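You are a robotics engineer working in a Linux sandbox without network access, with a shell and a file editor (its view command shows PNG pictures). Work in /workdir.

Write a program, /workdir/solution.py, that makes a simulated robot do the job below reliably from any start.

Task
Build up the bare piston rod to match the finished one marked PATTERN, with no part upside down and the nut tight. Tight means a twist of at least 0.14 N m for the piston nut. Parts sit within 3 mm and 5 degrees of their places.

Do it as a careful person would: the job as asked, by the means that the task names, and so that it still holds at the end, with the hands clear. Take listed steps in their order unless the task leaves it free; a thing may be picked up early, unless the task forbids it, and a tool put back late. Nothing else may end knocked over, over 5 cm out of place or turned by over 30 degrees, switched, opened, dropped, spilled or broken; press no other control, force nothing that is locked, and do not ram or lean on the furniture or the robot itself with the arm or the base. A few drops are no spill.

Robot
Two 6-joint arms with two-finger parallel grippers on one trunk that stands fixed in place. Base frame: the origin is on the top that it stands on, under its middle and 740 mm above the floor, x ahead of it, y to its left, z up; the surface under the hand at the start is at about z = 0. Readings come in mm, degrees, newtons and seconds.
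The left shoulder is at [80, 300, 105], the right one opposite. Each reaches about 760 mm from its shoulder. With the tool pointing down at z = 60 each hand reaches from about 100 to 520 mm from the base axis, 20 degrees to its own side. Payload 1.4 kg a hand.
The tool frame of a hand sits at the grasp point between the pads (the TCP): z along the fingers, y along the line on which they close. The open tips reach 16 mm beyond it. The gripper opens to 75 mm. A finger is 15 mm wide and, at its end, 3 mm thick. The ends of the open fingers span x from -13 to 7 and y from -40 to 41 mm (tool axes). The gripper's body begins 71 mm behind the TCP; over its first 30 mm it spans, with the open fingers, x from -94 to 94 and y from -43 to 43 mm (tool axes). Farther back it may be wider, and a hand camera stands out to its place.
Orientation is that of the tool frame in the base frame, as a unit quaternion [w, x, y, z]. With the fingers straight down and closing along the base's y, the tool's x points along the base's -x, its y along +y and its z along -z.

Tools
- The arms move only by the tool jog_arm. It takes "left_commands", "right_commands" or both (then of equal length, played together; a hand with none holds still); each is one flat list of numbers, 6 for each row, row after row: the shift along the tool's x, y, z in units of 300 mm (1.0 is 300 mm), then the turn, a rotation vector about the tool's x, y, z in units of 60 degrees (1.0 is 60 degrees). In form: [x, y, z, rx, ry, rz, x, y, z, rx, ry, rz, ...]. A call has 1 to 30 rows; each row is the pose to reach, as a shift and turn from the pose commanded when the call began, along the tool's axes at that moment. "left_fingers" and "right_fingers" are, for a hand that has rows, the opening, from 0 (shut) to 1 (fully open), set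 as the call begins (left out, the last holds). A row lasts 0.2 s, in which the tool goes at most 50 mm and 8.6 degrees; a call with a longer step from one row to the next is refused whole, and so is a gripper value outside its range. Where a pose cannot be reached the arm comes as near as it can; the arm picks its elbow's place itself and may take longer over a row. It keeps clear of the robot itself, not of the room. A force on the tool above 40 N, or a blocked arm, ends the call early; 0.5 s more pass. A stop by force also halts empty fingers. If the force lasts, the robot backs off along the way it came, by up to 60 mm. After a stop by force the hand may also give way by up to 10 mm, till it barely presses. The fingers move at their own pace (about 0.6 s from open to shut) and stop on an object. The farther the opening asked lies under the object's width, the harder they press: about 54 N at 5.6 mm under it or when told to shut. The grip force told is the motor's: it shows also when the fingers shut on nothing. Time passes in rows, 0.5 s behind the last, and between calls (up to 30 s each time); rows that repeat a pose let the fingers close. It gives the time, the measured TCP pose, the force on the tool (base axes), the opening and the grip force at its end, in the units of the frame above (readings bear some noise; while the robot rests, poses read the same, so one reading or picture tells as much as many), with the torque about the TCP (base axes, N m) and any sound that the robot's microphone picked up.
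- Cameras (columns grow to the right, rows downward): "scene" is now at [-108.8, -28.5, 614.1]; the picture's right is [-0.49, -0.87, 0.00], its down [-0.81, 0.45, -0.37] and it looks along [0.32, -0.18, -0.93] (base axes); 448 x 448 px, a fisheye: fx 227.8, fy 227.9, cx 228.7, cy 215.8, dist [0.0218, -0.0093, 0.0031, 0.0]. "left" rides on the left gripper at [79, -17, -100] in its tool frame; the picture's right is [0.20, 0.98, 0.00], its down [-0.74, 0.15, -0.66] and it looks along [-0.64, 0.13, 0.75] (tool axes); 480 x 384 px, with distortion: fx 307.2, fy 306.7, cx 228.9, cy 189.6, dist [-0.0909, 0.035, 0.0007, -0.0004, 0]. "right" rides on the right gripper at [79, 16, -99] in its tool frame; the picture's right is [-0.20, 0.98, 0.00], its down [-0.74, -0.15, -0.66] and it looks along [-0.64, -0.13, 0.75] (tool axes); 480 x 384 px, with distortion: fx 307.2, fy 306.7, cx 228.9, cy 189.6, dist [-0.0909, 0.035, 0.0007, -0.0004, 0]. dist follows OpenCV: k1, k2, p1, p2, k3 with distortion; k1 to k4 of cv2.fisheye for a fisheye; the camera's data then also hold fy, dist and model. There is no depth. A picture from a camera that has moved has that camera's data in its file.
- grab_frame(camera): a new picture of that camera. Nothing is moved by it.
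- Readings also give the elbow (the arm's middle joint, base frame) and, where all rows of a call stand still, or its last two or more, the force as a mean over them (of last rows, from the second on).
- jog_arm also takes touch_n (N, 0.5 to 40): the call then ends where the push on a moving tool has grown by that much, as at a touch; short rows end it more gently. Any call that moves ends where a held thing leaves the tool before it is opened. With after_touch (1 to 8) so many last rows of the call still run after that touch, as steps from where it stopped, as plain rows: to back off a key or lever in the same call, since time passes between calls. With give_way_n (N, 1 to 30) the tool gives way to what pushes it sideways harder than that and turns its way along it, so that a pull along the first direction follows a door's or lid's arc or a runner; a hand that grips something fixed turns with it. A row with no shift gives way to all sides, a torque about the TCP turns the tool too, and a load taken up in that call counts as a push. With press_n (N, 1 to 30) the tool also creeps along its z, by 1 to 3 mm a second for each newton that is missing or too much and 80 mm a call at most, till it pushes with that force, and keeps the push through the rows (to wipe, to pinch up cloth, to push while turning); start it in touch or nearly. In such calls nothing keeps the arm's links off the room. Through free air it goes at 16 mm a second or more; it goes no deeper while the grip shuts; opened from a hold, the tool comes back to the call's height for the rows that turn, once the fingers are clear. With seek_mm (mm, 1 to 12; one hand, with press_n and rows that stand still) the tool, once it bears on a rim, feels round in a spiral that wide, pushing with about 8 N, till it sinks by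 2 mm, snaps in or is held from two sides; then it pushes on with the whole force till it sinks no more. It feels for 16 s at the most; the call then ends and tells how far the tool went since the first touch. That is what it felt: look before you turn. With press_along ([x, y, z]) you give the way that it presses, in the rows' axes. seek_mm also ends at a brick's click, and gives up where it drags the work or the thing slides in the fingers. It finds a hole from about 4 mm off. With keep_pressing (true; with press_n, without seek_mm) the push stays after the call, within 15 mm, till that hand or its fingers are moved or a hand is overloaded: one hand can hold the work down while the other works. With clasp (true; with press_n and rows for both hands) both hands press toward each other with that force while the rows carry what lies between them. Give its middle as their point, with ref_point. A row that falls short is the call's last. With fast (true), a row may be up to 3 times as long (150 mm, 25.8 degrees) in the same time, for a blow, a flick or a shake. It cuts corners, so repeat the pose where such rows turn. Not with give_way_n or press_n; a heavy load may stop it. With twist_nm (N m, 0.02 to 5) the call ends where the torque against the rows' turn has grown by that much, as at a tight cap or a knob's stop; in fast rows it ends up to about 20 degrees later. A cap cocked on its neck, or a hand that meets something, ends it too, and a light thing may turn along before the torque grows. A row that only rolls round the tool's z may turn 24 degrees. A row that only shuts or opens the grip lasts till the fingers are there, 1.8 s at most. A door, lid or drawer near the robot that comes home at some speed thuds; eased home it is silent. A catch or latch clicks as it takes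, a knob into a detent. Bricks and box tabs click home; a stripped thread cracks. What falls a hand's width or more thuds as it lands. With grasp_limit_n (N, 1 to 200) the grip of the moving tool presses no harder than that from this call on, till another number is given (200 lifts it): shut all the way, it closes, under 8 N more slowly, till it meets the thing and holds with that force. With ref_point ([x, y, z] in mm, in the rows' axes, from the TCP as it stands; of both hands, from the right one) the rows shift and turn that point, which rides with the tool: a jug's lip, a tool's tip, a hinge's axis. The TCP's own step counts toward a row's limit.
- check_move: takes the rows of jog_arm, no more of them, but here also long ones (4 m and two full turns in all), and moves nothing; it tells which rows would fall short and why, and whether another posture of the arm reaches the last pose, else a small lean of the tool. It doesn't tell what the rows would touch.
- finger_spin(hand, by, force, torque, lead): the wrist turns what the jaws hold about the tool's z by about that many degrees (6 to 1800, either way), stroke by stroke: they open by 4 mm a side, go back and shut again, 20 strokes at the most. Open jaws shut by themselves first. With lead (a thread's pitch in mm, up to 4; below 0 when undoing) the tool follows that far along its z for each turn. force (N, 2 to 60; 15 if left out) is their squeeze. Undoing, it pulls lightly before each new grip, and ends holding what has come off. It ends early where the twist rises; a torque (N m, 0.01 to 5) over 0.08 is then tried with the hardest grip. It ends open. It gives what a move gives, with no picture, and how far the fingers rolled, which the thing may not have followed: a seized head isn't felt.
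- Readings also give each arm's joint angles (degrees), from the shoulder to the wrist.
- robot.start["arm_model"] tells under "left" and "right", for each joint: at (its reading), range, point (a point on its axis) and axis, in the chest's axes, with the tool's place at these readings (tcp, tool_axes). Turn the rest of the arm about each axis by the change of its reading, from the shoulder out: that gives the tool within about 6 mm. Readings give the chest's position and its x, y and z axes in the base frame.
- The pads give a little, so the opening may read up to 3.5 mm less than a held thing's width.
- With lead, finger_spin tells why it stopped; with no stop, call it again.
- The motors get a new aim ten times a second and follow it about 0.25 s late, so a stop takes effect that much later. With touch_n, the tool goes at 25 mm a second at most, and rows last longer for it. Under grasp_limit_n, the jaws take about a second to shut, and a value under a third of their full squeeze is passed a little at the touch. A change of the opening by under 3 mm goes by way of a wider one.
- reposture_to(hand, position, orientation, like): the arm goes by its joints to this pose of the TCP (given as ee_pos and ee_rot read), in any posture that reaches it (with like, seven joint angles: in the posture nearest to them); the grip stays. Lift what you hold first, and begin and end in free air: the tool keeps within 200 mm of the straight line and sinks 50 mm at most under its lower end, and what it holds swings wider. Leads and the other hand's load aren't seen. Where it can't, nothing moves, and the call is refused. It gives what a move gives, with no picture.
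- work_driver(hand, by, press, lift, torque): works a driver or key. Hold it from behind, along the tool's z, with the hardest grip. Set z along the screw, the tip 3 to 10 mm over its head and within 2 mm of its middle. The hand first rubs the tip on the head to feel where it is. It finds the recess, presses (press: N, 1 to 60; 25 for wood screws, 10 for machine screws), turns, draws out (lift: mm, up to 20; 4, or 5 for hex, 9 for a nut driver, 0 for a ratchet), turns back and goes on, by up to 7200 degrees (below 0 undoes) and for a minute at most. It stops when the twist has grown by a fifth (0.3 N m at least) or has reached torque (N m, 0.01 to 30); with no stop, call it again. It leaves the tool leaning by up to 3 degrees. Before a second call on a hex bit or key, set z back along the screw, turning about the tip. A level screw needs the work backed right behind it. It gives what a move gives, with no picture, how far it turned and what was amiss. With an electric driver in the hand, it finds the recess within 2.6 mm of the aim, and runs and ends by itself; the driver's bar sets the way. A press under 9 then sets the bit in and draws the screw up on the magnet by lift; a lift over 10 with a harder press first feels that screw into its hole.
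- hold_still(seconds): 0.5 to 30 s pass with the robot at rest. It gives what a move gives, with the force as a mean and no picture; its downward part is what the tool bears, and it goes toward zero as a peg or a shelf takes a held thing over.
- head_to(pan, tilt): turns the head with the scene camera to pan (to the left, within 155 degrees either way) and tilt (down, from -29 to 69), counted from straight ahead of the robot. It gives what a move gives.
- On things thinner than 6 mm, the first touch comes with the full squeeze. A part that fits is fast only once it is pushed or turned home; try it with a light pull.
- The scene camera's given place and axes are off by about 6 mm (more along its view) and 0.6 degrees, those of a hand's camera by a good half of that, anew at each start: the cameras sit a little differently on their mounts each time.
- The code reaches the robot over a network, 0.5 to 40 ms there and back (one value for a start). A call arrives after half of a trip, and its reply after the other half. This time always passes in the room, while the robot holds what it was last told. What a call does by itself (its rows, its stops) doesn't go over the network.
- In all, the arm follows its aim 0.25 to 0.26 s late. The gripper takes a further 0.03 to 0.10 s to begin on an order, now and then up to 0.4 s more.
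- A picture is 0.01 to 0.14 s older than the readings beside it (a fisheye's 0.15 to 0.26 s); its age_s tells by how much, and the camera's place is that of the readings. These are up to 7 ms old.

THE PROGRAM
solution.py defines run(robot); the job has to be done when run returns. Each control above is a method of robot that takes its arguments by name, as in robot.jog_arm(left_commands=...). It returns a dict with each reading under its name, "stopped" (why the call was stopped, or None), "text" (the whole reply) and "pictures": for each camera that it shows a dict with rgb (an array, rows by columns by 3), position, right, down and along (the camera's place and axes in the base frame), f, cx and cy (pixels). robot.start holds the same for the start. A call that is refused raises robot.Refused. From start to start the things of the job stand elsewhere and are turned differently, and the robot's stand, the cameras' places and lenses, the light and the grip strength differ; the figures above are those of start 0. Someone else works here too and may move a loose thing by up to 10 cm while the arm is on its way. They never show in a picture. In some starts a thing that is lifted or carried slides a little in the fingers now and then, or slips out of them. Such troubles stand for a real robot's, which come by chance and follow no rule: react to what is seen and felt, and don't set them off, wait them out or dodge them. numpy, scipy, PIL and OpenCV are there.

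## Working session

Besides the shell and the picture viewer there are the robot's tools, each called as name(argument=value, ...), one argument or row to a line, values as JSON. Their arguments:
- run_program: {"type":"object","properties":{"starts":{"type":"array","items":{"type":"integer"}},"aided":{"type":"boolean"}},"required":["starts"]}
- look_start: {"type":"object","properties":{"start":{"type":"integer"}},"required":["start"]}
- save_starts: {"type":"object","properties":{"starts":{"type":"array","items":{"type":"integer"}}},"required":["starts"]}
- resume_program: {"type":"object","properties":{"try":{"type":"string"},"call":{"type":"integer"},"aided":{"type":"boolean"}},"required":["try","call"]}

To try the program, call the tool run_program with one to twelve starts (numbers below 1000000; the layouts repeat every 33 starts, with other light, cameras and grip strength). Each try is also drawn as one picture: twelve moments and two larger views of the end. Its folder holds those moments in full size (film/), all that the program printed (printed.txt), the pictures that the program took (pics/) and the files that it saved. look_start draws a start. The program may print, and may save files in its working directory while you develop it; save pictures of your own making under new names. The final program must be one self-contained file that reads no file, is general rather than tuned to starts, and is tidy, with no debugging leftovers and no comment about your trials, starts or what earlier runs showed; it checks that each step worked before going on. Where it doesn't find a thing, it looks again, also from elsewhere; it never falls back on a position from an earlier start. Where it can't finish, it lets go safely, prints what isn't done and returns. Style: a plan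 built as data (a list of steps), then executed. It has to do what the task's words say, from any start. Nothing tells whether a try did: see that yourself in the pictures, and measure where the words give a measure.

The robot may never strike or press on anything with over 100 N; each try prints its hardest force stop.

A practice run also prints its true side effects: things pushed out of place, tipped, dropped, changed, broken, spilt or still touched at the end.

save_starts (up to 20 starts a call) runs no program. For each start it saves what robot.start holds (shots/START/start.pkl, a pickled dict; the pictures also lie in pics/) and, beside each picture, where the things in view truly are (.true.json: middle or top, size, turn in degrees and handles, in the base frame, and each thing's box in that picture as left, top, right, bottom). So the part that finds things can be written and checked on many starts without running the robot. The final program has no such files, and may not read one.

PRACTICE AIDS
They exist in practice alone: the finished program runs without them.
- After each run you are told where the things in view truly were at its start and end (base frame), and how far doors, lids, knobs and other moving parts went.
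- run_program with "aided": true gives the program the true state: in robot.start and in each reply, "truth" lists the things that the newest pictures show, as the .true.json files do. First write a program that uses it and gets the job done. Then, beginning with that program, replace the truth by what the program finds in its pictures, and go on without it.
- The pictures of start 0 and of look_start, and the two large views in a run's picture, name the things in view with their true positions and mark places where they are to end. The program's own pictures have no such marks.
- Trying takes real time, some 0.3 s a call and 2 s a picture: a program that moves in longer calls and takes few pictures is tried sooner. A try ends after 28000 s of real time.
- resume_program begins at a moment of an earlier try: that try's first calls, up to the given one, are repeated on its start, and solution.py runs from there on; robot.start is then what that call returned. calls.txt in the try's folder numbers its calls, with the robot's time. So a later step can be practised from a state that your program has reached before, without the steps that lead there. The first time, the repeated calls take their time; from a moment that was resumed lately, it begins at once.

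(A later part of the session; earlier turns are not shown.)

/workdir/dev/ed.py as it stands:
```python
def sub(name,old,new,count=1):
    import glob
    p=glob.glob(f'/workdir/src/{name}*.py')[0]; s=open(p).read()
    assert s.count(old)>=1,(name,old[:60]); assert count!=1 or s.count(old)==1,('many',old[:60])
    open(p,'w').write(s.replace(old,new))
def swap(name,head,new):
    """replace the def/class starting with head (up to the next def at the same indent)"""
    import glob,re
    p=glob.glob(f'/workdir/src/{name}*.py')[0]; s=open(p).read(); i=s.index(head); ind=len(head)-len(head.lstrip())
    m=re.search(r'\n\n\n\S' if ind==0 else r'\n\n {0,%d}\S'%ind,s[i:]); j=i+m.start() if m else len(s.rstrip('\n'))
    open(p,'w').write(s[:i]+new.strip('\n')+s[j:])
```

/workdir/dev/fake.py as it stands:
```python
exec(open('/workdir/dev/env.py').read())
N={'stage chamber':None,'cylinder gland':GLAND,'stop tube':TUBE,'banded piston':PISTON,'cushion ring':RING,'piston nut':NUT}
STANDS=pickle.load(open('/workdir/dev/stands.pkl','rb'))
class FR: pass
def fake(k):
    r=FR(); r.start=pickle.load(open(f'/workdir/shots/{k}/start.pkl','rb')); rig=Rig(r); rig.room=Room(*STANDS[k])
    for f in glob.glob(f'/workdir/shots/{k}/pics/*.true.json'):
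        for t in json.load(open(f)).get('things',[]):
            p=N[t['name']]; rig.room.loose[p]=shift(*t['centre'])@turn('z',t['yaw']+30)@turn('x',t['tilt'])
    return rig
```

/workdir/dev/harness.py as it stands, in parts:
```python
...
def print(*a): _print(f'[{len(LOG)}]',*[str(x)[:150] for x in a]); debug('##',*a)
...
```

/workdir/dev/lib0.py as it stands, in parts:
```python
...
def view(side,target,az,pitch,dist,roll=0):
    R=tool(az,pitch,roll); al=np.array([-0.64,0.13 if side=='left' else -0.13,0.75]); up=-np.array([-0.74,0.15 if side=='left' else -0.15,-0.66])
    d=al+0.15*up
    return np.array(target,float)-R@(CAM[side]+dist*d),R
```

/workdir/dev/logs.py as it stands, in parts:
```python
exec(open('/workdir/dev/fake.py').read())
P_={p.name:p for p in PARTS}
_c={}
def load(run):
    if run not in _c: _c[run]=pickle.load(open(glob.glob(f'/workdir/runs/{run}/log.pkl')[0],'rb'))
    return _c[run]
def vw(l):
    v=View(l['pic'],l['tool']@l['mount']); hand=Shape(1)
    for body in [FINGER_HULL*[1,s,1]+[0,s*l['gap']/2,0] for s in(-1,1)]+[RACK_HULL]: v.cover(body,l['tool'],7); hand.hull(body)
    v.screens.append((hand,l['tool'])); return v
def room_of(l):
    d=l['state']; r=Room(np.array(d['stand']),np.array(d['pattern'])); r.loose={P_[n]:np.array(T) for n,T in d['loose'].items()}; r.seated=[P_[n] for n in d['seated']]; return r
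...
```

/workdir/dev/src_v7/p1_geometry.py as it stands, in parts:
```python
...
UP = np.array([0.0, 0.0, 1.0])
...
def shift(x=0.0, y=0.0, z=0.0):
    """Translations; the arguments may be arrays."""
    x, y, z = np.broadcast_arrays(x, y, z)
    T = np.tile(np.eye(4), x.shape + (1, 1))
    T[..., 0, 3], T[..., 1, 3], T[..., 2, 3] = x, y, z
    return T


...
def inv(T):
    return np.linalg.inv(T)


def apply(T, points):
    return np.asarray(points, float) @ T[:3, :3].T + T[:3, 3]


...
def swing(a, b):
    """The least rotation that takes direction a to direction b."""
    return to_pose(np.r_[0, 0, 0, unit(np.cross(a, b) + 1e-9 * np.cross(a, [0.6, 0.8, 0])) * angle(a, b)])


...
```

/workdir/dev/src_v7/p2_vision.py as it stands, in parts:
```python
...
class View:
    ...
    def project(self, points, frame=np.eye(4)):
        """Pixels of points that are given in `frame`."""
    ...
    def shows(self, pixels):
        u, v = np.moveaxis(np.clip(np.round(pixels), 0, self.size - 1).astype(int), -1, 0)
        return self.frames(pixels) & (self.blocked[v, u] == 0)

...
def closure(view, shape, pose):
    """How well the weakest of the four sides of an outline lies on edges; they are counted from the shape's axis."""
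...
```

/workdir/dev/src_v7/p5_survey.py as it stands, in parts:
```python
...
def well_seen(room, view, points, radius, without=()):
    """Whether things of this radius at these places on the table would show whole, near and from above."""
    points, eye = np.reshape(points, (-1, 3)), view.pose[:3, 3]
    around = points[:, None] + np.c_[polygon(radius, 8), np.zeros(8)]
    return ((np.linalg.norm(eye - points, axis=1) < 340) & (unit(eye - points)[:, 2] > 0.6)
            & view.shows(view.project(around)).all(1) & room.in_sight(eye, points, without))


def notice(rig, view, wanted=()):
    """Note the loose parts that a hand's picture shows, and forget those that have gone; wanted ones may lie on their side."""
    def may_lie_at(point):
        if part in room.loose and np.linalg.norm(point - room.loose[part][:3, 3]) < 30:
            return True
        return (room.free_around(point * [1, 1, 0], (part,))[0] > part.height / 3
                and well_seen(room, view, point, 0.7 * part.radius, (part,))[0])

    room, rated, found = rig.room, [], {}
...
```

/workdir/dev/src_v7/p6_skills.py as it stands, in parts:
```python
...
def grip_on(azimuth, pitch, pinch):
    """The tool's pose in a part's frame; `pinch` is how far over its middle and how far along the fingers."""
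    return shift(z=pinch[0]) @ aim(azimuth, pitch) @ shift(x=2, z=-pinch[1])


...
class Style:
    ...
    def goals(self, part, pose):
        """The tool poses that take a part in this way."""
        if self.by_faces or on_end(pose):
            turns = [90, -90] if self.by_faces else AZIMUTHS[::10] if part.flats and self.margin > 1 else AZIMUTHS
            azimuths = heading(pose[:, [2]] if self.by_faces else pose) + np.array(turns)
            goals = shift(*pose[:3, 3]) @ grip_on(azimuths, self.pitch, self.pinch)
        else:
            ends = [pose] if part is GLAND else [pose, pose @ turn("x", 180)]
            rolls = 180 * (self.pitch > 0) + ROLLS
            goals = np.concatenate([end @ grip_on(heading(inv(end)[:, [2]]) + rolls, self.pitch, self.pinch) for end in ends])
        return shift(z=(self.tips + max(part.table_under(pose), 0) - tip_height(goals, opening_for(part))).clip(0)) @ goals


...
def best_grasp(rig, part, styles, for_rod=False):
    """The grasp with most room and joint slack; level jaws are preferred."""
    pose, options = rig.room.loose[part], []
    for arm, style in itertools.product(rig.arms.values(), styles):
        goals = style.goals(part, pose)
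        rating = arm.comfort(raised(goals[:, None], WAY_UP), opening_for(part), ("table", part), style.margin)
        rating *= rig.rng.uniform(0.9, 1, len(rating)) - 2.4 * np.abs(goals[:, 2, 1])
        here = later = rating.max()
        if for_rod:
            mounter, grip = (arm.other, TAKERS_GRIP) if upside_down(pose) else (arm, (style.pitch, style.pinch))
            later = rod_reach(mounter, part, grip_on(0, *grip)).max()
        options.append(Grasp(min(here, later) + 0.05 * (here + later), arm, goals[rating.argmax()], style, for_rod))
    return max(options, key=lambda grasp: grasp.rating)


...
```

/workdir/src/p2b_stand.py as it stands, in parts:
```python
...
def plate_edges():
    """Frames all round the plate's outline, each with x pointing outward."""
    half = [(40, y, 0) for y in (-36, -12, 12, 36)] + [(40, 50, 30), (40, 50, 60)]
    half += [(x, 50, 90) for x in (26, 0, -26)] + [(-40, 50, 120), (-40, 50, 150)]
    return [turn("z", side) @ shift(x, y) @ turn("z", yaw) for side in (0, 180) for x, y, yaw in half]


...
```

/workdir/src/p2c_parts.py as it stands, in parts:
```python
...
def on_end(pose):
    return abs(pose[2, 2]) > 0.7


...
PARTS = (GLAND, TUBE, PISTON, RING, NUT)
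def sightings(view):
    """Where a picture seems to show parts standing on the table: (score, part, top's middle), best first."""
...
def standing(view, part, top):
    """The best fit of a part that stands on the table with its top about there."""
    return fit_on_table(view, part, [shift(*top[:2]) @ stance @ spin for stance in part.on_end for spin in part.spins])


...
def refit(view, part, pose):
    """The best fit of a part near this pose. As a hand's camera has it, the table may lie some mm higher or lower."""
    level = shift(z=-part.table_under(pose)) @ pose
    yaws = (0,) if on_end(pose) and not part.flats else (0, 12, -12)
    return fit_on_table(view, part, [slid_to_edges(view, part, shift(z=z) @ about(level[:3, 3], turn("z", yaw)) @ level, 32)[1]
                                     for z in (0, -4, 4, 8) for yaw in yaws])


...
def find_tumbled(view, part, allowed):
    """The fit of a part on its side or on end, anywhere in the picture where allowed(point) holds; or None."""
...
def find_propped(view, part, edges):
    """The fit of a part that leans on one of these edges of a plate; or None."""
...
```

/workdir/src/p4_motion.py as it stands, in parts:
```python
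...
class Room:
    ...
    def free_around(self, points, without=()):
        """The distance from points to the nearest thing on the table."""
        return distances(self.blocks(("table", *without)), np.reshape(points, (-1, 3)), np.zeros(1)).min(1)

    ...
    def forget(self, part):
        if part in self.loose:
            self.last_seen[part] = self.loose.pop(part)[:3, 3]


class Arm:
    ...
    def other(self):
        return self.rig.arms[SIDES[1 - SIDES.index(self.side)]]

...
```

```bash
cd /workdir && cat > /tmp/e3.py <<'EOF'
import sys; sys.path.insert(0,'/workdir/dev')
from ed import *
swap('p5','def notice(','''
def or_propped(room, view, part, fit):
    """This fit of a part, or None, unless the part shows better as leaning on the plate of a stand."""
    edges = np.concatenate([plate @ plate_edges() for plate in (room.stand, room.pattern)])
    near = np.linalg.norm(edges[:, :3, 3] - fit.pose[:3, 3], axis=1) < 45 if fit else True
    propped = find_propped(view, part, edges[near & view.shows(view.project(edges[:, :3, 3]))])
    if propped is None or not well_seen(room, view, propped.pose[:3, 3], 0.7 * part.radius, (part,))[0]:
        return fit
    return fit if fit and 1.3 * fit.support > propped.support else propped


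def notice(rig, view, wanted=()):
    """Note the loose parts that a hand's picture shows, and forget those that have gone; wanted ones may have tumbled."""
    def may_lie_at(point):
        if part in room.loose and np.linalg.norm(point - room.loose[part][:3, 3]) < 30:
            return True
        return (room.free_around(point * [1, 1, 0], (part,))[0] > part.height / 3
                and well_seen(room, view, point, 0.7 * part.radius, (part,))[0])

    room, rated, fits, found = rig.room, [], {}, {}
    for score, part, top in sightings(view):
        if score > 0.6 and part not in room.seated and well_seen(room, view, top, 1, PARTS)[0]:
            fit = standing(view, part, top)
            rated.append((score * fit.quality * (fit.seen > 0.8), part, fit))
    for merit, part, fit in sorted(rated, key=lambda rating: -rating[0]):
        if merit > 0.36 and all(np.linalg.norm((fit.pose - other.pose)[:2, 3]) > 20 for other in fits.values()):
            fits.setdefault(part, fit)
    for part, pose in room.loose.items():
        if part not in fits and view.shows(view.project(pose[:3, 3])):
            fit = refit(view, part, pose)
            if fit.quality > (0.48 if on_end(pose) else 0.55) and fit.seen > 0.7:
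                fits[part] = fit
    room.loose.update({part: fit.pose for part, fit in fits.items()})
    for part in PARTS:
        fit = fits.get(part)
        due = part in room.loose and well_seen(room, view, room.loose[part][:3, 3], part.radius + 8, (part,))[0]
        if due or part in wanted:
            fit = fit or find_tumbled(view, part, may_lie_at)
            fit = or_propped(room, view, part, fit) if part in room.last_seen else fit
        if fit:
            found[part] = room.loose[part] = fit.pose
        elif due:
            room.forget(part)
    return found
''')
sub('p6','''            goals = shift(*pose[:3, 3]) @ grip_on(azimuths, self.pitch, self.pinch)
''','''            upward = UP if self.by_faces else pose[:3, 2] * pose[2, 2]
            goals = shift(*pose[:3, 3]) @ swing(UP, upward) @ grip_on(azimuths, self.pitch, self.pinch)
''')
sub('p6','''        rating *= rig.rng.uniform(0.9, 1, len(rating)) - 2.4 * np.abs(goals[:, 2, 1])
''','''        rating *= rig.rng.uniform(0.9, 1, len(rating)) - (2.4 * np.abs(goals[:, 2, 1])).clip(0, 0.8)
''')
EOF
python /tmp/e3.py; cat > dev/t87.py <<'EOF'
exec(open('/workdir/dev/logs.py').read())
def debug(*a): pass
from multiprocessing import Pool
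cv2.setNumThreads(1)
def one(run):
    out=[]; n=0
    try: L=load(run)
    except Exception: return out,0
    for i,l in enumerate(L):
        if l.get('where') in ('view_of','pick_up') and 'state' in l:
            v=vw(l); room=room_of(l)
            if v.pose[2,2]>-.7: continue
            edges=np.concatenate([p@plate_edges() for p in (room.stand,room.pattern)])
            if v.shows(v.project(edges[:,:3,3])).sum()<6: continue
            n+=1
            for part in PARTS:
                if part in room.seated or l['part']: continue
                f=or_propped(room,v,part,None)
                if f:
                    near=[(t['name'][-6:],round(np.linalg.norm(np.array(t['centre'])-f.pose[:3,3])),round(t['tilt'])) for t in l['r'].get('truth',[]) if np.linalg.norm(np.array(t['centre'])-f.pose[:3,3])<45]
                    out.append((run,i,part.name,round(f.quality,2),round(f.support),round(closure(v,part.shape,f.pose),2),np.round(apply(inv(room.stand),f.pose[:3,3])),near))
    _c.clear(); return out,n
runs=[d.split('/')[3] for d in sorted(glob.glob('/workdir/runs/02[5789]_*/log.pkl')+glob.glob('/workdir/runs/031_*/log.pkl'))]
with Pool() as P: R=P.map(one,runs,1)
print(len(runs),'runs',sum(r[1] for r in R),'views')
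for r in sum([r[0] for r in R],[]): print(*r)
EOF
nproc; time timeout 560 python dev/t87.py | tail -70
```

```text
2multiprocessing.pool.RemoteTraceback: 
"""
Traceback (most recent call last):
  File "/workdir/dev/t87.py", line 18, in one
    f=or_propped(room,v,part,None)
  File "/workdir/src/p5_survey.py", line 118, in or_propped
    propped = find_propped(view, part, edges[near & view.shows(view.project(edges[:, :3, 3]))])
  File "/workdir/src/p2c_parts.py", line 151, in find_propped
    fits = [fit for fit in fits if fit.seen > 0.8 and fit.quality > 0.5 and closure(view, part.shape, fit.pose) > 0.3]
                                                                            ~~~~~~~^^^^^^^^^^^^^^^^^^^^^^^^^^^^
  File "/workdir/src/p2_vision.py", line 281, in closure
    offsets, weights = nearest_edges(view, pixels, normals, 1.5)
                       ~~~~~~~~~~~~~^^^^^^^^^^^^^^^^^^^^^^^^^^^^
  File "/workdir/src/p2_vision.py", line 208, in nearest_edges
    gx, gy = (sample(g, grid).mean(2) for g in view.gradient)
    ^^^^^^
  File "/workdir/src/p2_vision.py", line 208, in <genexpr>
    gx, gy = (sample(g, grid).mean(2) for g in view.gradient)
              ~~~~~~^^^^^^^^^
  File "/workdir/src/p2_vision.py", line 86, in sample
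    grid = pixels.reshape(len(pixels), -1, 2).astype(np.float32)
           ~~~~~~~~~~~~~~^^^^^^^^^^^^^^^^^^^^
ValueError: cannot reshape array of size 0 into shape (0,newaxis,2)
"""

The above exception was the direct cause of the following exception:

Traceback (most recent call last):
  File "/workdir/dev/t87.py", line 24, in <module>
    with Pool() as P: R=P.map(one,runs,1)
                        ~~~~~^^^^^^^^^^^^
ValueError: cannot reshape array of size 0 into shape (0,newaxis,2)

real	5m4.626s
user	9m58.275s
sys	0m2.121s
```

```bash
cd /workdir; ls; ls src dev | head -200; md5sum solution.py dev/final_v3.py; wc -l src/*
```

```text
dev
pics
runs
shots
solution.py
src
start0
dev:
build.sh
cal.pkl
cal0.py
cal1.pkl
cal1.py
cal2.py
cal3.pkl
cal3.py
cal4.py
cal5.py
collect1.py
collect2.py
dbg.sh
ed.py
env.py
exp1.py
exp2.py
exp3.py
exp4.py
fake.py
final.py
final_v1.py
final_v2.py
final_v3.py
full.py
geo.py
harness.py
held.pkl
kin.py
lib0.py
lint.py
logs.py
lying.pkl
lying_fits.pkl
m.png
mont.py
partobs.pkl
poses6.pkl
poses6b.pkl
probe1.py
probe2.py
res.sh
res_.py
sab.py
sab2.py
sab3.py
sab4.py
sab5.py
sab6.py
scenes.pkl
show.py
src_v1
src_v2
src_v3
src_v4
src_v5
src_v6
src_v7
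stands.pkl
state.py
state_.py
t1.py
t10.py
t11.py
t12.py
t13.py
t14.py
t15.py
t16.py
t17.py
t18.py
t19.py
t2.py
t20.pkl
t20.py
t21.py
t22.py
t23.py
t24.py
t25.py
t26.pkl
t26.py
t27.py
t28.py
t29.py
t3.py
t30.py
t31.py
t32.py
t33.py
t34.py
t35.py
t36.py
t37.py
t38.py
t39.py
t4.py
t40.py
t41.py
t42.py
t43.py
t44.py
t45.py
t46.py
t47.py
t48.py
t49.py
t5.py
t50.py
t51.py
t52.py
t53.py
t54.py
t55.py
t56.py
t57.py
t58.py
t59.py
t6.py
t60.py
t61.pkl
t61.py
t62.py
t63.py
t64.py
t65.py
t66.py
t67.pkl
t67.py
t68.py
t69.py
t69base.pkl
t69parts.pkl
t69post.pkl
t69stand.pkl
t7.py
t70.py
t71.py
t72.py
t73.py
t74.py
t75.py
t76.py
t77.py
t78.pkl
t78.py
t79.pkl
t79.py
t8.py
t80.py
t81.py
t82.py
t83.py
t84.py
t85.py
t86.py
t87.py
t9.py
trace.py
txt.py
views.pkl
z.png

src:
p1_geometry.py
p2_vision.py
p2b_stand.py
p2c_parts.py
p3_arm.py
p4_motion.py
p5_survey.py
p6_skills.py
p7_rod.py
p8_plan.py
7cf4a84e4d6b8133db9e0518e7299f55  solution.py
7cf4a84e4d6b8133db9e0518e7299f55  dev/final_v3.py
  101 src/p1_geometry.py
  303 src/p2_vision.py
   92 src/p2b_stand.py
  154 src/p2c_parts.py
   73 src/p3_arm.py
  353 src/p4_motion.py
  202 src/p5_survey.py
  317 src/p6_skills.py
  261 src/p7_rod.py
   82 src/p8_plan.py
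 1938 total
```

```bash
cd /workdir; grep -n "def closure" -A28 src/*.py; grep -n "def find_propped" -A70 src/*.py; cat dev/t87.py
```

```text
src/p2_vision.py:274:def closure(view, shape, pose):
src/p2_vision.py-275-    """How well the weakest of the four sides of an outline lies on edges; they are counted from the shape's axis."""
src/p2_vision.py-276-    _, pixels, normals = outline_in(view, shape, pose)
src/p2_vision.py-277-    middle, ahead = view.project([[0, 0, 0], [0, 0, 1]], pose)
src/p2_vision.py-278-    axis = unit(ahead - middle)
src/p2_vision.py-279-    axes = np.array([axis, [-axis[1], axis[0]]])
src/p2_vision.py-280-    places, facing = (pixels - middle) @ axes.T, np.abs(normals @ axes.T)
src/p2_vision.py-281-    offsets, weights = nearest_edges(view, pixels, normals, 1.5)
src/p2_vision.py-282-    good = weights * (np.abs(offsets) < 1) * view.shows(pixels)
src/p2_vision.py-283-    sides = [(facing[:, k] > 0.75) & (s * places[:, k] > 0.5 * np.max(s * places[:, k])) for k in (0, 1) for s in (1, -1)]
src/p2_vision.py-284-    return min(good[side].sum() / max(side.sum(), 3) for side in sides)
src/p2_vision.py-285-
src/p2_vision.py-286-
src/p2_vision.py-287-def about(point, rotation):
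src/p2_vision.py-288-    return shift(*point) @ rotation @ shift(*np.negative(point))
src/p2_vision.py-289-
src/p2_vision.py-290-
src/p2_vision.py-291-def search(view, shape, pose, reach, rolls=(0,), depths=(0,), screens=()):
src/p2_vision.py-292-    """Turn a pose about the camera till the shape's outline lies best on the picture's edges."""
src/p2_vision.py-293-    best, camera = (-1.0, pose), view.pose
src/p2_vision.py-294-    for roll, depth in itertools.product(rolls, depths):
src/p2_vision.py-295-        moved = camera @ shift(z=depth) @ turn("z", roll) @ inv(camera) @ pose
src/p2_vision.py-296-        _, pixels, normals = outline_in(view, shape, moved, screens)
src/p2_vision.py-297-        if len(pixels):
src/p2_vision.py-298-            offset, score = best_shift(view, pixels, normals, reach)
src/p2_vision.py-299-            if score > best[0]:
src/p2_vision.py-300-                best = score, about(camera[:3, 3], swing(*view.rays(pixels.mean(0) + [[0, 0], offset]))) @ moved
src/p2_vision.py-301-    return best[1]
src/p2_vision.py-302-
src/p2c_parts.py:147:def find_propped(view, part, edges):
src/p2c_parts.py-148-    """The fit of a part that leans on one of these edges of a plate; or None."""
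src/p2c_parts.py-149-    candidates = [slid_to_edges(view, part, edge @ pose, 18) for edge in edges for pose in part.propped()]
src/p2c_parts.py-150-    fits = [fit_on_table(view, part, [pose]) for _, pose in sorted(candidates, key=lambda candidate: -candidate[0])[:12]]
src/p2c_parts.py-151-    fits = [fit for fit in fits if fit.seen > 0.8 and fit.quality > 0.5 and closure(view, part.shape, fit.pose) > 0.3]
src/p2c_parts.py-152-    return max(fits, key=lambda fit: fit.support, default=None)
src/p2c_parts.py-153-
src/p2c_parts.py-154-
exec(open('/workdir/dev/logs.py').read())
def debug(*a): pass
from multiprocessing import Pool
cv2.setNumThreads(1)
def one(run):
    out=[]; n=0
    try: L=load(run)
    except Exception: return out,0
    for i,l in enumerate(L):
        if l.get('where') in ('view_of','pick_up') and 'state' in l:
            v=vw(l); room=room_of(l)
            if v.pose[2,2]>-.7: continue
            edges=np.concatenate([p@plate_edges() for p in (room.stand,room.pattern)])
            if v.shows(v.project(edges[:,:3,3])).sum()<6: continue
            n+=1
            for part in PARTS:
                if part in room.seated or l['part']: continue
                f=or_propped(room,v,part,None)
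                if f:
                    near=[(t['name'][-6:],round(np.linalg.norm(np.array(t['centre'])-f.pose[:3,3])),round(t['tilt'])) for t in l['r'].get('truth',[]) if np.linalg.norm(np.array(t['centre'])-f.pose[:3,3])<45]
                    out.append((run,i,part.name,round(f.quality,2),round(f.support),round(closure(v,part.shape,f.pose),2),np.round(apply(inv(room.stand),f.pose[:3,3])),near))
    _c.clear(); return out,n
runs=[d.split('/')[3] for d in sorted(glob.glob('/workdir/runs/02[5789]_*/log.pkl')+glob.glob('/workdir/runs/031_*/log.pkl'))]
with Pool() as P: R=P.map(one,runs,1)
print(len(runs),'runs',sum(r[1] for r in R),'views')
for r in sum([r[0] for r in R],[]): print(*r)
```

```bash
cd /workdir; cat src/p2_vision.py src/p2c_parts.py
```

```text
# ------------------------------------------------------- cameras and outlines

BORDER = 120


class View:
    """A picture with its camera's lens and pose."""

    def __init__(self, picture, pose=None):
        self.rgb = np.ascontiguousarray(picture["rgb"])
        self.size = np.array(self.rgb.shape[1::-1])
        self.given_pose = shift(*picture["position"])
        axes = np.array([picture["right"], picture["down"], picture["along"]]).T
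        self.given_pose[:3, :3] = Rotation.from_matrix(axes).as_matrix()
        self.pose = self.given_pose if pose is None else pose
        self.focal = np.array([picture["f"], picture["fy"]])
        self.centre = np.array([picture["cx"], picture["cy"]])
        self.k = np.array(picture["dist"], float)
        self.fisheye = picture["model"] == "fisheye"
        self.blocked = np.zeros(self.rgb.shape[:2], np.uint8)
        smooth = cv2.GaussianBlur(self.rgb.astype(np.float32), (0, 0), 0.6)
        r, g, b = cv2.split(smooth)
        opponent = np.dstack([(r + g + b) / 3, r - b, g - (r + b) / 2])
        self.gradient = [cv2.Sobel(opponent, cv2.CV_32F, i, 1 - i, scale=1 / 8) for i in (1, 0)]
        self.screens = []
        self._strokes = None

    def project(self, points, frame=np.eye(4)):
        """Pixels of points that are given in `frame`."""
        x, y, z = np.moveaxis(apply(inv(self.pose) @ frame, points), -1, 0)
        k = self.k
        if self.fisheye:
            r = np.maximum(np.hypot(x, y), 1e-9)
            t = np.arctan2(r, z)
            gain = t * np.polyval([k[3], k[2], k[1], k[0], 1], t * t) / r
            return np.stack([x * gain, y * gain], -1) * self.focal + self.centre
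        x, y = (np.clip(c / np.maximum(z, 1e-3), -3, 3) for c in (x, y))
        r2 = x * x + y * y
        gain = np.polyval([k[4], k[1], k[0], 1], r2)
        return np.stack([x * gain + 2 * k[2] * x * y + k[3] * (r2 + 2 * x * x),
                         y * gain + 2 * k[3] * x * y + k[2] * (r2 + 2 * y * y)], -1) * self.focal + self.centre

    def rays(self, pixels):
        """Directions, in the base frame, in which these pixels look."""
        matrix = np.array([[self.focal[0], 0, self.centre[0]], [0, self.focal[1], self.centre[1]], [0, 0, 1]])
        undistort = cv2.fisheye.undistortPoints if self.fisheye else cv2.undistortPoints
        flat = undistort(np.reshape(pixels, (-1, 1, 2)).astype(float), matrix, self.k).reshape(-1, 2)
        return unit(np.c_[flat, np.ones(len(flat))]) @ self.pose[:3, :3].T

    def at_height(self, pixels, z):
        rays = self.rays(pixels)
        return self.pose[:3, 3] + rays * (z - self.pose[2, 3]) / np.minimum(rays[:, 2:], -1e-3)

    def frames(self, pixels):
        return np.all((pixels > 3) & (pixels < self.size - 4), -1)

    def shows(self, pixels):
        u, v = np.moveaxis(np.clip(np.round(pixels), 0, self.size - 1).astype(int), -1, 0)
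        return self.frames(pixels) & (self.blocked[v, u] == 0)

    def cover(self, corners, frame, margin):
        """Leave out the pixels behind a convex body."""
        hull = cv2.convexHull(np.round(self.project(corners, frame)).astype(np.int32))
        cv2.polylines(cv2.fillConvexPoly(self.blocked, hull, 1), [hull], True, 1, 2 * margin + 1)

    def cover_balls(self, centres, radii):
        for centre, radius in zip(apply(inv(self.pose), centres), radii):
            if centre[2] > 0.45 * np.linalg.norm(centre) > 0.5 * radius:
                self.cover(np.c_[polygon(radius, 12), np.zeros(12)], self.pose @ shift(*centre) @ swing(UP, centre), 0)

    def strokes(self):
        """For each of eight directions, how much each pixel looks like an edge across it; with an empty border."""
        if self._strokes is None:
            gx, gy = self.gradient
            maps = []
            for a in np.arange(8) * np.pi / 8:
                across = np.linalg.norm(gx * np.cos(a) + gy * np.sin(a), axis=2)
                along = np.linalg.norm(gy * np.cos(a) - gx * np.sin(a), axis=2)
                edge = np.clip((across - 1.2 * along) / 12, 0, 1).astype(np.float32)
                maps.append(cv2.GaussianBlur(edge, (0, 0), 1.2) - 0.7 * cv2.GaussianBlur(edge, (0, 0), 5))
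            self._strokes = np.pad(maps, ((0, 0), (BORDER, BORDER), (BORDER, BORDER)))
        return self._strokes


def sample(image, pixels, how=cv2.INTER_CUBIC):
    grid = pixels.reshape(len(pixels), -1, 2).astype(np.float32)
    return cv2.remap(image, grid[..., 0], grid[..., 1], how).reshape(pixels.shape[:-1] + image.shape[2:])


def polygon(radius, corners):
    t = np.linspace(0, 2 * np.pi, corners, endpoint=False)
    return radius * np.c_[np.cos(t), np.sin(t)]


class Shape:
    """Upright prisms and cylinders, with points along the edges that a camera sees on them."""

    def __init__(self, step):
        self.step = step
        self.points, self.tangents = np.zeros((0, 3)), np.zeros((0, 3))
        self.solids, self.barrels = [], []
        self.bore = None

    def _add(self, points, tangents):
        self.points = np.r_[self.points, points]
        self.tangents = np.r_[self.tangents, np.broadcast_to(tangents, points.shape)]
        return self

    def _spaced(self, a, b):
        n = max(2, round(float(np.linalg.norm(np.subtract(b, a))) / self.step))
        return np.linspace(a, b, n + 1)[1:-1]

    def line(self, a, b):
        return self._add(self._spaced(a, b), unit(np.subtract(b, a)))

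    def circle(self, radius, z, x=0.0, y=0.0):
        ring = polygon(1, max(10, round(2 * np.pi * radius / self.step)))
        return self._add(np.c_[radius * ring, 0 * ring[:, 0]] + [x, y, z], np.c_[-ring[:, 1], ring[:, 0], 0 * ring[:, 0]])

    def solid(self, outline, z0, z1):
        outline = np.array(outline, float)
        side = np.roll(outline, -1, 0) - outline
        normals = unit(np.c_[side[:, 1], -side[:, 0], 0 * side[:, 0]])
        self.solids.append((np.r_[normals, [UP, -UP]], np.r_[(normals[:, :2] * outline).sum(1), z1, -z0]))
        return self

    def hull(self, corners):
        planes = ConvexHull(corners).equations
        self.solids.append((planes[:, :3], -planes[:, 3]))
        return self

    def prism(self, outline, z0, z1):
        for a, b in zip(outline, np.roll(outline, -1, 0)):
            self.line([*a, z0], [*b, z0]).line([*a, z1], [*b, z1]).line([*a, z0], [*a, z1])
        return self.solid(outline, z0, z1)

    def box(self, x0, x1, y0, y1, z0, z1):
        return self.prism([(x0, y0), (x1, y0), (x1, y1), (x0, y1)], z0, z1)

    def cylinder(self, radius, z0, z1, rims=(True, True), chamfer=0.0):
        for z in itertools.compress((z0, z1), rims):
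            self.circle(radius - chamfer, z)
        self.barrels.append((radius, self._spaced(z0, z1)))
        return self.solid(polygon(radius, 24), z0, z1)

    def bored(self, radius, mouth, half):
        """A bore from -half to half. From each end, its near mouth shows with radius `mouth`, its far one bare."""
        self.bore = radius, mouth, half
        return self

    def hides(self, eye, points, margin=0.5):
        hidden = np.zeros(len(points), bool)
        for normals, limits in self.solids:
            rate = (points - eye) @ normals.T
            t = (limits - margin - normals @ eye) / np.where(np.abs(rate) < 1e-9, 1e-9, rate)
            hidden |= np.where(rate < 0, t, 0).max(1).clip(0) < np.where(rate >= 0, t, 1).min(1).clip(None, 1)
        if self.bore:
            radius, _, half = self.bore
            rays = points - eye
            t = ((np.array([[half], [-half]]) - eye[2]) / (rays[:, 2] + 1e-9)).clip(0, 1)
            hidden &= np.linalg.norm(eye[:2] + t[..., None] * rays[:, :2], axis=2).max(0) > radius + margin
        return hidden

    def edges(self, eye):
        points, tangents = [self.points], [self.tangents]
        for radius, heights in self.barrels:
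            half = np.arccos(min(radius / max(np.hypot(*eye[:2]), 1e-6), 1))
            for a in np.arctan2(eye[1], eye[0]) + np.array([-half, half]):
                points.append(np.outer(heights, UP) + [radius * np.cos(a), radius * np.sin(a), 0])
                tangents.append(np.tile(UP, (len(heights), 1)))
        if self.bore:
            radius, mouth, half = self.bore
            ends = Shape(self.step).circle(mouth, np.copysign(half, eye[2])).circle(radius, np.copysign(half - 1, -eye[2]))
            points.append(ends.points)
            tangents.append(ends.tangents)
        points, tangents = np.vstack(points), np.vstack(tangents)
        seen = ~self.hides(eye, points)
        return points[seen], tangents[seen]


def outline_in(view, shape, pose, screens=()):
    """The shape's visible edge points, their pixels and the edges' normals in the picture."""
    eye = view.pose[:3, 3]
    points, tangents = shape.edges(apply(inv(pose), eye))
    for screen, where in [*screens, *view.screens]:
        seen = ~screen.hides(apply(inv(where), eye), apply(inv(where) @ pose, points), margin=-1.0)
        points, tangents = points[seen], tangents[seen]
    pixels = view.project(points, pose)
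    along = unit(view.project(points + 0.1 * tangents, pose) - pixels)
    return points, pixels, np.c_[-along[:, 1], along[:, 0]]


def uncrowded(view, pose, points, pixels, normals):
    """An outline without the edges that run close beside nearer ones, and would be mistaken for them."""
    depth, apart = apply(inv(view.pose) @ pose, points)[:, 2], pixels - pixels[:, None]
    across = np.abs((apart * normals[:, None]).sum(2))
    beside = (across < 3) & ((apart ** 2).sum(2) - across ** 2 < 12) & (np.abs(normals @ normals.T) > 0.9)
    alone = ~(beside & (depth < depth[:, None] - 2)).any(1)
    return points[alone], pixels[alone], normals[alone]


def nearest_edges(view, pixels, normals, reach):
    """How far along each normal the likeliest edge lies, and how distinct it is (0 to 1)."""
    steps = np.arange(-reach - 0.25, reach + 0.26, 0.25)
    along = np.c_[normals[:, 1], -normals[:, 0]]
    grid = (pixels[:, None, None] + steps[:, None, None] * normals[:, None, None]
            + np.array([-1.0, 0, 1])[:, None] * along[:, None, None])
    gx, gy = (sample(g, grid).mean(2) for g in view.gradient)
    strength, skew = (np.linalg.norm(gx * d[:, 0, None, None] + gy * d[:, 1, None, None], axis=2) for d in (normals, along))
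    before, here, after = strength[:, :-2], strength[:, 1:-1], strength[:, 2:]
    peak = (here >= before) & (here > after) & (skew[:, 1:-1] < 0.6 * here)
    score = peak * np.minimum(here, 25) * np.exp(-(steps[1:-1] / reach) ** 2)
    best = np.arange(len(pixels)), score.argmax(1)
    a, b, c = before[best], here[best], after[best]
    offsets = steps[1:-1][best[1]] + 0.25 * np.clip(0.5 * (a - c) / np.minimum(a - 2 * b + c, -1e-6), -1, 1)
    return offsets, np.clip((b - 1.5) / 6, 0, 1) * (score[best] > 0)


def best_shift(view, pixels, normals, reach):
    """The shift in the picture that lays an outline best on its edges, and the score."""
    maps, size = view.strokes(), 2 * reach + 1
    directions = np.round(np.arctan2(normals[:, 1], normals[:, 0]) * 8 / np.pi).astype(int) % 8
    near = np.all((pixels > -reach) & (pixels < view.size + reach - 1), 1)
    total = np.zeros((size, size), np.float32)
    for (u, v), d in zip(np.round(pixels[near]).astype(int) + BORDER - reach, directions[near]):
        total += maps[d, v:v + size, u:u + size]
    row, column = np.unravel_index(total.argmax(), total.shape)
    return np.array([column, row], float) - reach, float(total.max()) / max(len(pixels), 1)


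@dataclass
class Fit:
    pose: np.ndarray
    quality: float = 0.0                # share of the visible outline that lies on an edge
    seen: float = 0.0                   # share of the outline that lies in the pictures
    support: float = 0.0                # outline points on an edge, less a share of those that are not
    covariance: np.ndarray = None       # of the pose, in the shape's own frame


def fit_edges(views, shape, pose, spread, reaches=(4, 3, 2, 1.5, 1.5), screens=(), prior=None):
    """Refine a pose on the pictures' edges; `spread` is how far it may lie from `prior`, per base axis."""
    prior = pose if prior is None else prior
    scaled = np.kron(np.eye(2), prior[:3, :3]) / np.array(spread)[:, None]
    stiffness = scaled.T @ scaled
    nudges = [to_pose(0.01 * e) for e in np.eye(6)]
    for reach in reaches:
        slopes, offsets, weights, count = [], [], [], 0
        for view in views:
            outline = outline_in(view, shape, pose, screens)
            points, pixels, normals = uncrowded(view, pose, *outline) if shape.bore else outline
            count += len(points)
            shown = view.frames(pixels)
            if shown.any():
                points, pixels, normals = points[shown], pixels[shown], normals[shown]
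                slopes.append(np.stack([((view.project(points, pose @ n) - pixels) * normals).sum(1) / 0.01
                                        for n in nudges], 1))
                found = nearest_edges(view, pixels, normals, reach)
                offsets.append(found[0])
                weights.append(found[1])
        if not slopes:
            return Fit(pose)
        J, offsets, weights = np.vstack(slopes), np.concatenate(offsets), np.concatenate(weights)
        x, pull = np.zeros(6), stiffness @ to_vector(inv(pose) @ prior)
        for scale in (reach, reach / 2, reach / 3):
            w = weights / (1 + ((offsets - J @ x) / scale) ** 2) ** 2
            information = J.T @ (J * w[:, None]) + stiffness
            x = np.linalg.solve(information, J.T @ (w * offsets) + pull)
        pose = pose @ to_pose(x)
    misses = np.abs(offsets - J @ x) / 0.8
    return Fit(pose, float(np.mean(weights * (misses < 1))), len(weights) / count,
               float(np.sum(weights * np.exp(-misses ** 2) - 0.2)), inv(information))


def closure(view, shape, pose):
    """How well the weakest of the four sides of an outline lies on edges; they are counted from the shape's axis."""
    _, pixels, normals = outline_in(view, shape, pose)
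    middle, ahead = view.project([[0, 0, 0], [0, 0, 1]], pose)
    axis = unit(ahead - middle)
    axes = np.array([axis, [-axis[1], axis[0]]])
    places, facing = (pixels - middle) @ axes.T, np.abs(normals @ axes.T)
    offsets, weights = nearest_edges(view, pixels, normals, 1.5)
    good = weights * (np.abs(offsets) < 1) * view.shows(pixels)
    sides = [(facing[:, k] > 0.75) & (s * places[:, k] > 0.5 * np.max(s * places[:, k])) for k in (0, 1) for s in (1, -1)]
    return min(good[side].sum() / max(side.sum(), 3) for side in sides)


def about(point, rotation):
    return shift(*point) @ rotation @ shift(*np.negative(point))


def search(view, shape, pose, reach, rolls=(0,), depths=(0,), screens=()):
    """Turn a pose about the camera till the shape's outline lies best on the picture's edges."""
    best, camera = (-1.0, pose), view.pose
    for roll, depth in itertools.product(rolls, depths):
        moved = camera @ shift(z=depth) @ turn("z", roll) @ inv(camera) @ pose
        _, pixels, normals = outline_in(view, shape, moved, screens)
        if len(pixels):
            offset, score = best_shift(view, pixels, normals, reach)
            if score > best[0]:
                best = score, about(camera[:3, 3], swing(*view.rays(pixels.mean(0) + [[0, 0], offset]))) @ moved
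    return best[1]


# ------------------------------------------------------------------- the parts

def on_end(pose):
    return abs(pose[2, 2]) > 0.7


def upside_down(pose):
    return pose[2, 2] < -0.7


class Part:
    """A part with a bore. Its frame lies in its middle, with z up as it sits on the rod."""

    def __init__(self, name, steps, bore, mouth, foot, pinch, flats=False, lines=(), chamfer=0.4):
        """`steps` are (radius, height) from below; `foot` is the height of its lower face on the rod."""
        self.name, self.flats, self.pinch, self.chamfer = name, flats, pinch, chamfer
        self.height = sum(height for _, height in steps)
        self.radius = max(radius for radius, _ in steps)
        self.width = 2 * steps[-1][0] * (np.cos(np.pi / 6) if flats else 1)
        self.hole = (bore + mouth) / 2
        self.seat = foot + self.height / 2
        self.ledge = SHOULDER if bore > 10 else THREAD_FOOT if bore > 6.5 else ROD_TOP
        levels = np.cumsum([0] + [height for _, height in steps]) - self.height / 2
        self.steps = [(radius, z0, z1) for (radius, _), z0, z1 in zip(steps, levels, levels[1:])]
        self.shape = self.added_to(Shape(1.2 if flats else 2), 0).bored(bore, mouth, self.height / 2)
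        for radius, z in lines:
            self.shape.circle(radius, z)
        self.spins = turn("z", [0, 20, -20] if flats else [0])
        self.on_end = [shift(z=self.height / 2) @ turn("x", flip) for flip in (0, 180)[:len(steps)]]
        tilted = turn("y", 90 + np.degrees(np.arctan2(steps[0][0] - steps[-1][0], steps[-1][1])))
        self.on_side = shift(z=-apply(tilted, [self.width / 2, 0, self.height / 2])[2]) @ tilted @ turn("z", 30 * flats)

    def added_to(self, shape, z):
        for index, (radius, z0, z1) in enumerate(self.steps):
            if self.flats:
                shape.prism(polygon(radius - self.chamfer, 6), z + z0, z + z1)
            else:
                shape.cylinder(radius, z + z0, z + z1, (index == 0, True), chamfer=self.chamfer)
        return shape

    def table_under(self, pose):
        """The table's height, as it follows from the pose in which the part is seen."""
        return pose[2, 3] - (self.on_end[0] if on_end(pose) else self.on_side)[2, 3]

    def propped(self):
        """The poses in which the part leans on the plate's edge, in that edge's frame."""
        poses = []
        for stance, radius in zip(self.on_end, (self.radius, self.width / 2)):
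            for tilt in np.arange(np.degrees(np.arcsin(PLATE_TOP / 2 / radius)) + 1, 40, 6):
                lean = shift(x=PLATE_TOP / np.tan(np.radians(tilt))) @ turn("y", tilt) @ shift(x=-radius)
                poses += list(lean @ stance @ self.spins)
        return poses

    def block(self, pose):
        lean = np.hypot(*pose[:2, 2])
        half = lean * self.height / 2 * (lean > 0.3)
        along = shift(*pose[:3, 3]) @ turn("z", heading(pose[:, [2]]))
        return block(along, half=(half, 0), radius=self.radius, z=(0, 2 * pose[2, 3]))

    def balls(self):
        """Balls that cover the part, in its own frame."""
        size = min(6.0, self.height / 2)
        rim = polygon(self.radius - size * 0.8, 4 + int(self.radius / 4))
        return np.array([(x, y, z, size * 1.2) for x, y in rim for z in {size - self.height / 2, self.height / 2 - size}])


GLAND = Part("gland", [(27, 14), (23, 22)], 10.2, 11.6, foot=52, pinch=(15, 3), lines=[(14, -18), (23, 4.6), (23, 8.7)])
TUBE = Part("stop tube", [(17, 30)], 10.4, 10.4, foot=88, pinch=(6.5, 2), chamfer=0)
PISTON = Part("piston", [(23, 26)], 6.8, 8.0, foot=142, pinch=(7, 2), lines=[(23.3, z) for z in (-9, -6, -3, 3, 6, 9)])
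RING = Part("cushion ring", [(13, 12)], 6.8, 7.4, foot=168, pinch=(5, 10))
NUT = Part("nut", [(10.95, 18)], 6.0, 6.7, foot=180, pinch=(6, 7), flats=True)
PARTS = (GLAND, TUBE, PISTON, RING, NUT)


def sightings(view):
    """Where a picture seems to show parts standing on the table: (score, part, top's middle), best first."""
    corners = view.at_height(np.array([[0, 0], [0, 1], [1, 0], [1, 1]]) * view.size, 0)[:, :2]
    low, high = np.array([(-120, -720), (680, 520)])
    if not view.fisheye:
        low, high = np.maximum(low, corners.min(0) - 40), np.minimum(high, corners.max(0) + 40)
    found = []
    for part in PARTS if np.all(high - low > 80) else ():
        table = TableMap(view, part.height, low, high)
        radius = part.radius * (0.94 if part.flats else 1)
        hole = table.roundness([table.light], part.hole + 1.5 * (part is GLAND))
        if part is RING:
            face = table.mean(table.grey * (table.light < 0.3), lambda x, y: np.abs(np.hypot(x, y) - 10) < 2, radius)
            score = np.cbrt(table.roundness([table.light, table.grey], radius, 2) * hole ** 2) * np.clip(1.5 - face / 0.3, 0, 1)
        else:
            score = np.sqrt(np.max([table.roundness([-table.grey], r) for r in {radius, part.width / 2}], 0) * hole)
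        for cell in np.argwhere((score == cv2.dilate(score, np.ones((11, 11)))) & (score > 0.42)):
            found.append((float(score[tuple(cell)]), part, np.r_[table.low + table.step * cell, part.height]))
    return sorted(found, key=lambda sighting: -sighting[0])


def fit_on_table(view, part, starts):
    return max((fit_edges([view], part.shape, start, (5, 5, 2, 0.4, 0.4, 15), (3, 2, 1.5, 1.5)) for start in starts),
               key=lambda fit: fit.quality)


def standing(view, part, top):
    """The best fit of a part that stands on the table with its top about there."""
    return fit_on_table(view, part, [shift(*top[:2]) @ stance @ spin for stance in part.on_end for spin in part.spins])


def slid_to_edges(view, part, pose, reach):
    """A pose on the table, shifted so that the part's outline lies best on the picture's edges; with the score."""
    offset, score = best_shift(view, *outline_in(view, part.shape, pose)[1:], reach)
    return score, shift(*view.at_height(view.project(pose[:3, 3]) + offset, pose[2, 3])[0] - pose[:3, 3]) @ pose


def refit(view, part, pose):
    """The best fit of a part near this pose. As a hand's camera has it, the table may lie some mm higher or lower."""
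    level = shift(z=-part.table_under(pose)) @ pose
    yaws = (0,) if on_end(pose) and not part.flats else (0, 12, -12)
    return fit_on_table(view, part, [slid_to_edges(view, part, shift(z=z) @ about(level[:3, 3], turn("z", yaw)) @ level, 32)[1]
                                     for z in (0, -4, 4, 8) for yaw in yaws])


def paleness(view, part, pose):
    """How much greyer the top of a lying part is than the table around it; the brass ring is not."""
    ridge = apply(pose, np.outer(np.linspace(-0.3, 0.3, 7) * part.height, UP)) + pose[2, 3] * UP
    around = pose[:3, 3] * [1, 1, 0] + np.c_[polygon(1.5 * part.radius + 10, 16), np.zeros(16)]
    top, table = (np.log(sample(view.rgb, view.project(points)[None])[0] + 8.0) for points in (ridge, around))
    if part is RING or on_end(pose) or top.mean() < np.median(table) - 0.6:
        return 0.0
    return np.median(table @ [1, 0, -1]) - np.mean(top @ [1, 0, -1])


def find_tumbled(view, part, allowed):
    """The fit of a part on its side or on end, anywhere in the picture where allowed(point) holds; or None."""
    pixels = np.array(list(itertools.product(*(np.arange(45, size - 30, 65) for size in view.size))))
    stances = [turn("z", yaw) @ part.on_side for yaw in range(0, 180 * len(part.on_end), 12)]
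    stances += [stance @ spin for stance in part.on_end for spin in part.spins]
    candidates = [slid_to_edges(view, part, shift(*spot[:2]) @ stance, 36)
                  for spot in view.at_height(pixels[view.shows(pixels)], part.radius)
                  if np.linalg.norm(spot - view.pose[:3, 3]) < 360 for stance in stances]
    poses = (pose for _, pose in sorted(candidates, key=lambda candidate: -candidate[0]) if allowed(pose[:3, 3]))
    fits = [fit_on_table(view, part, [pose]) for pose in itertools.islice(poses, 20)]
    fits += [refit(view, part, fit.pose) for fit in sorted(fits, key=lambda fit: -fit.support)[:3]]
    fits = [fit for fit in fits if fit.seen > 0.8 and fit.quality > 0.45 and allowed(fit.pose[:3, 3])
            and max(closure(view, part.shape, fit.pose), paleness(view, part, fit.pose)) > 0.3]
    debug("tumbled", part.name, [(round(fit.quality, 2), round(fit.support), fit.pose[:3, 3].round().tolist()) for fit in sorted(fits, key=lambda f: -f.support)[:2]])
    return max(fits, key=lambda fit: fit.support, default=None)


def find_propped(view, part, edges):
    """The fit of a part that leans on one of these edges of a plate; or None."""
    candidates = [slid_to_edges(view, part, edge @ pose, 18) for edge in edges for pose in part.propped()]
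    fits = [fit_on_table(view, part, [pose]) for _, pose in sorted(candidates, key=lambda candidate: -candidate[0])[:12]]
    fits = [fit for fit in fits if fit.seen > 0.8 and fit.quality > 0.5 and closure(view, part.shape, fit.pose) > 0.3]
    return max(fits, key=lambda fit: fit.support, default=None)
```

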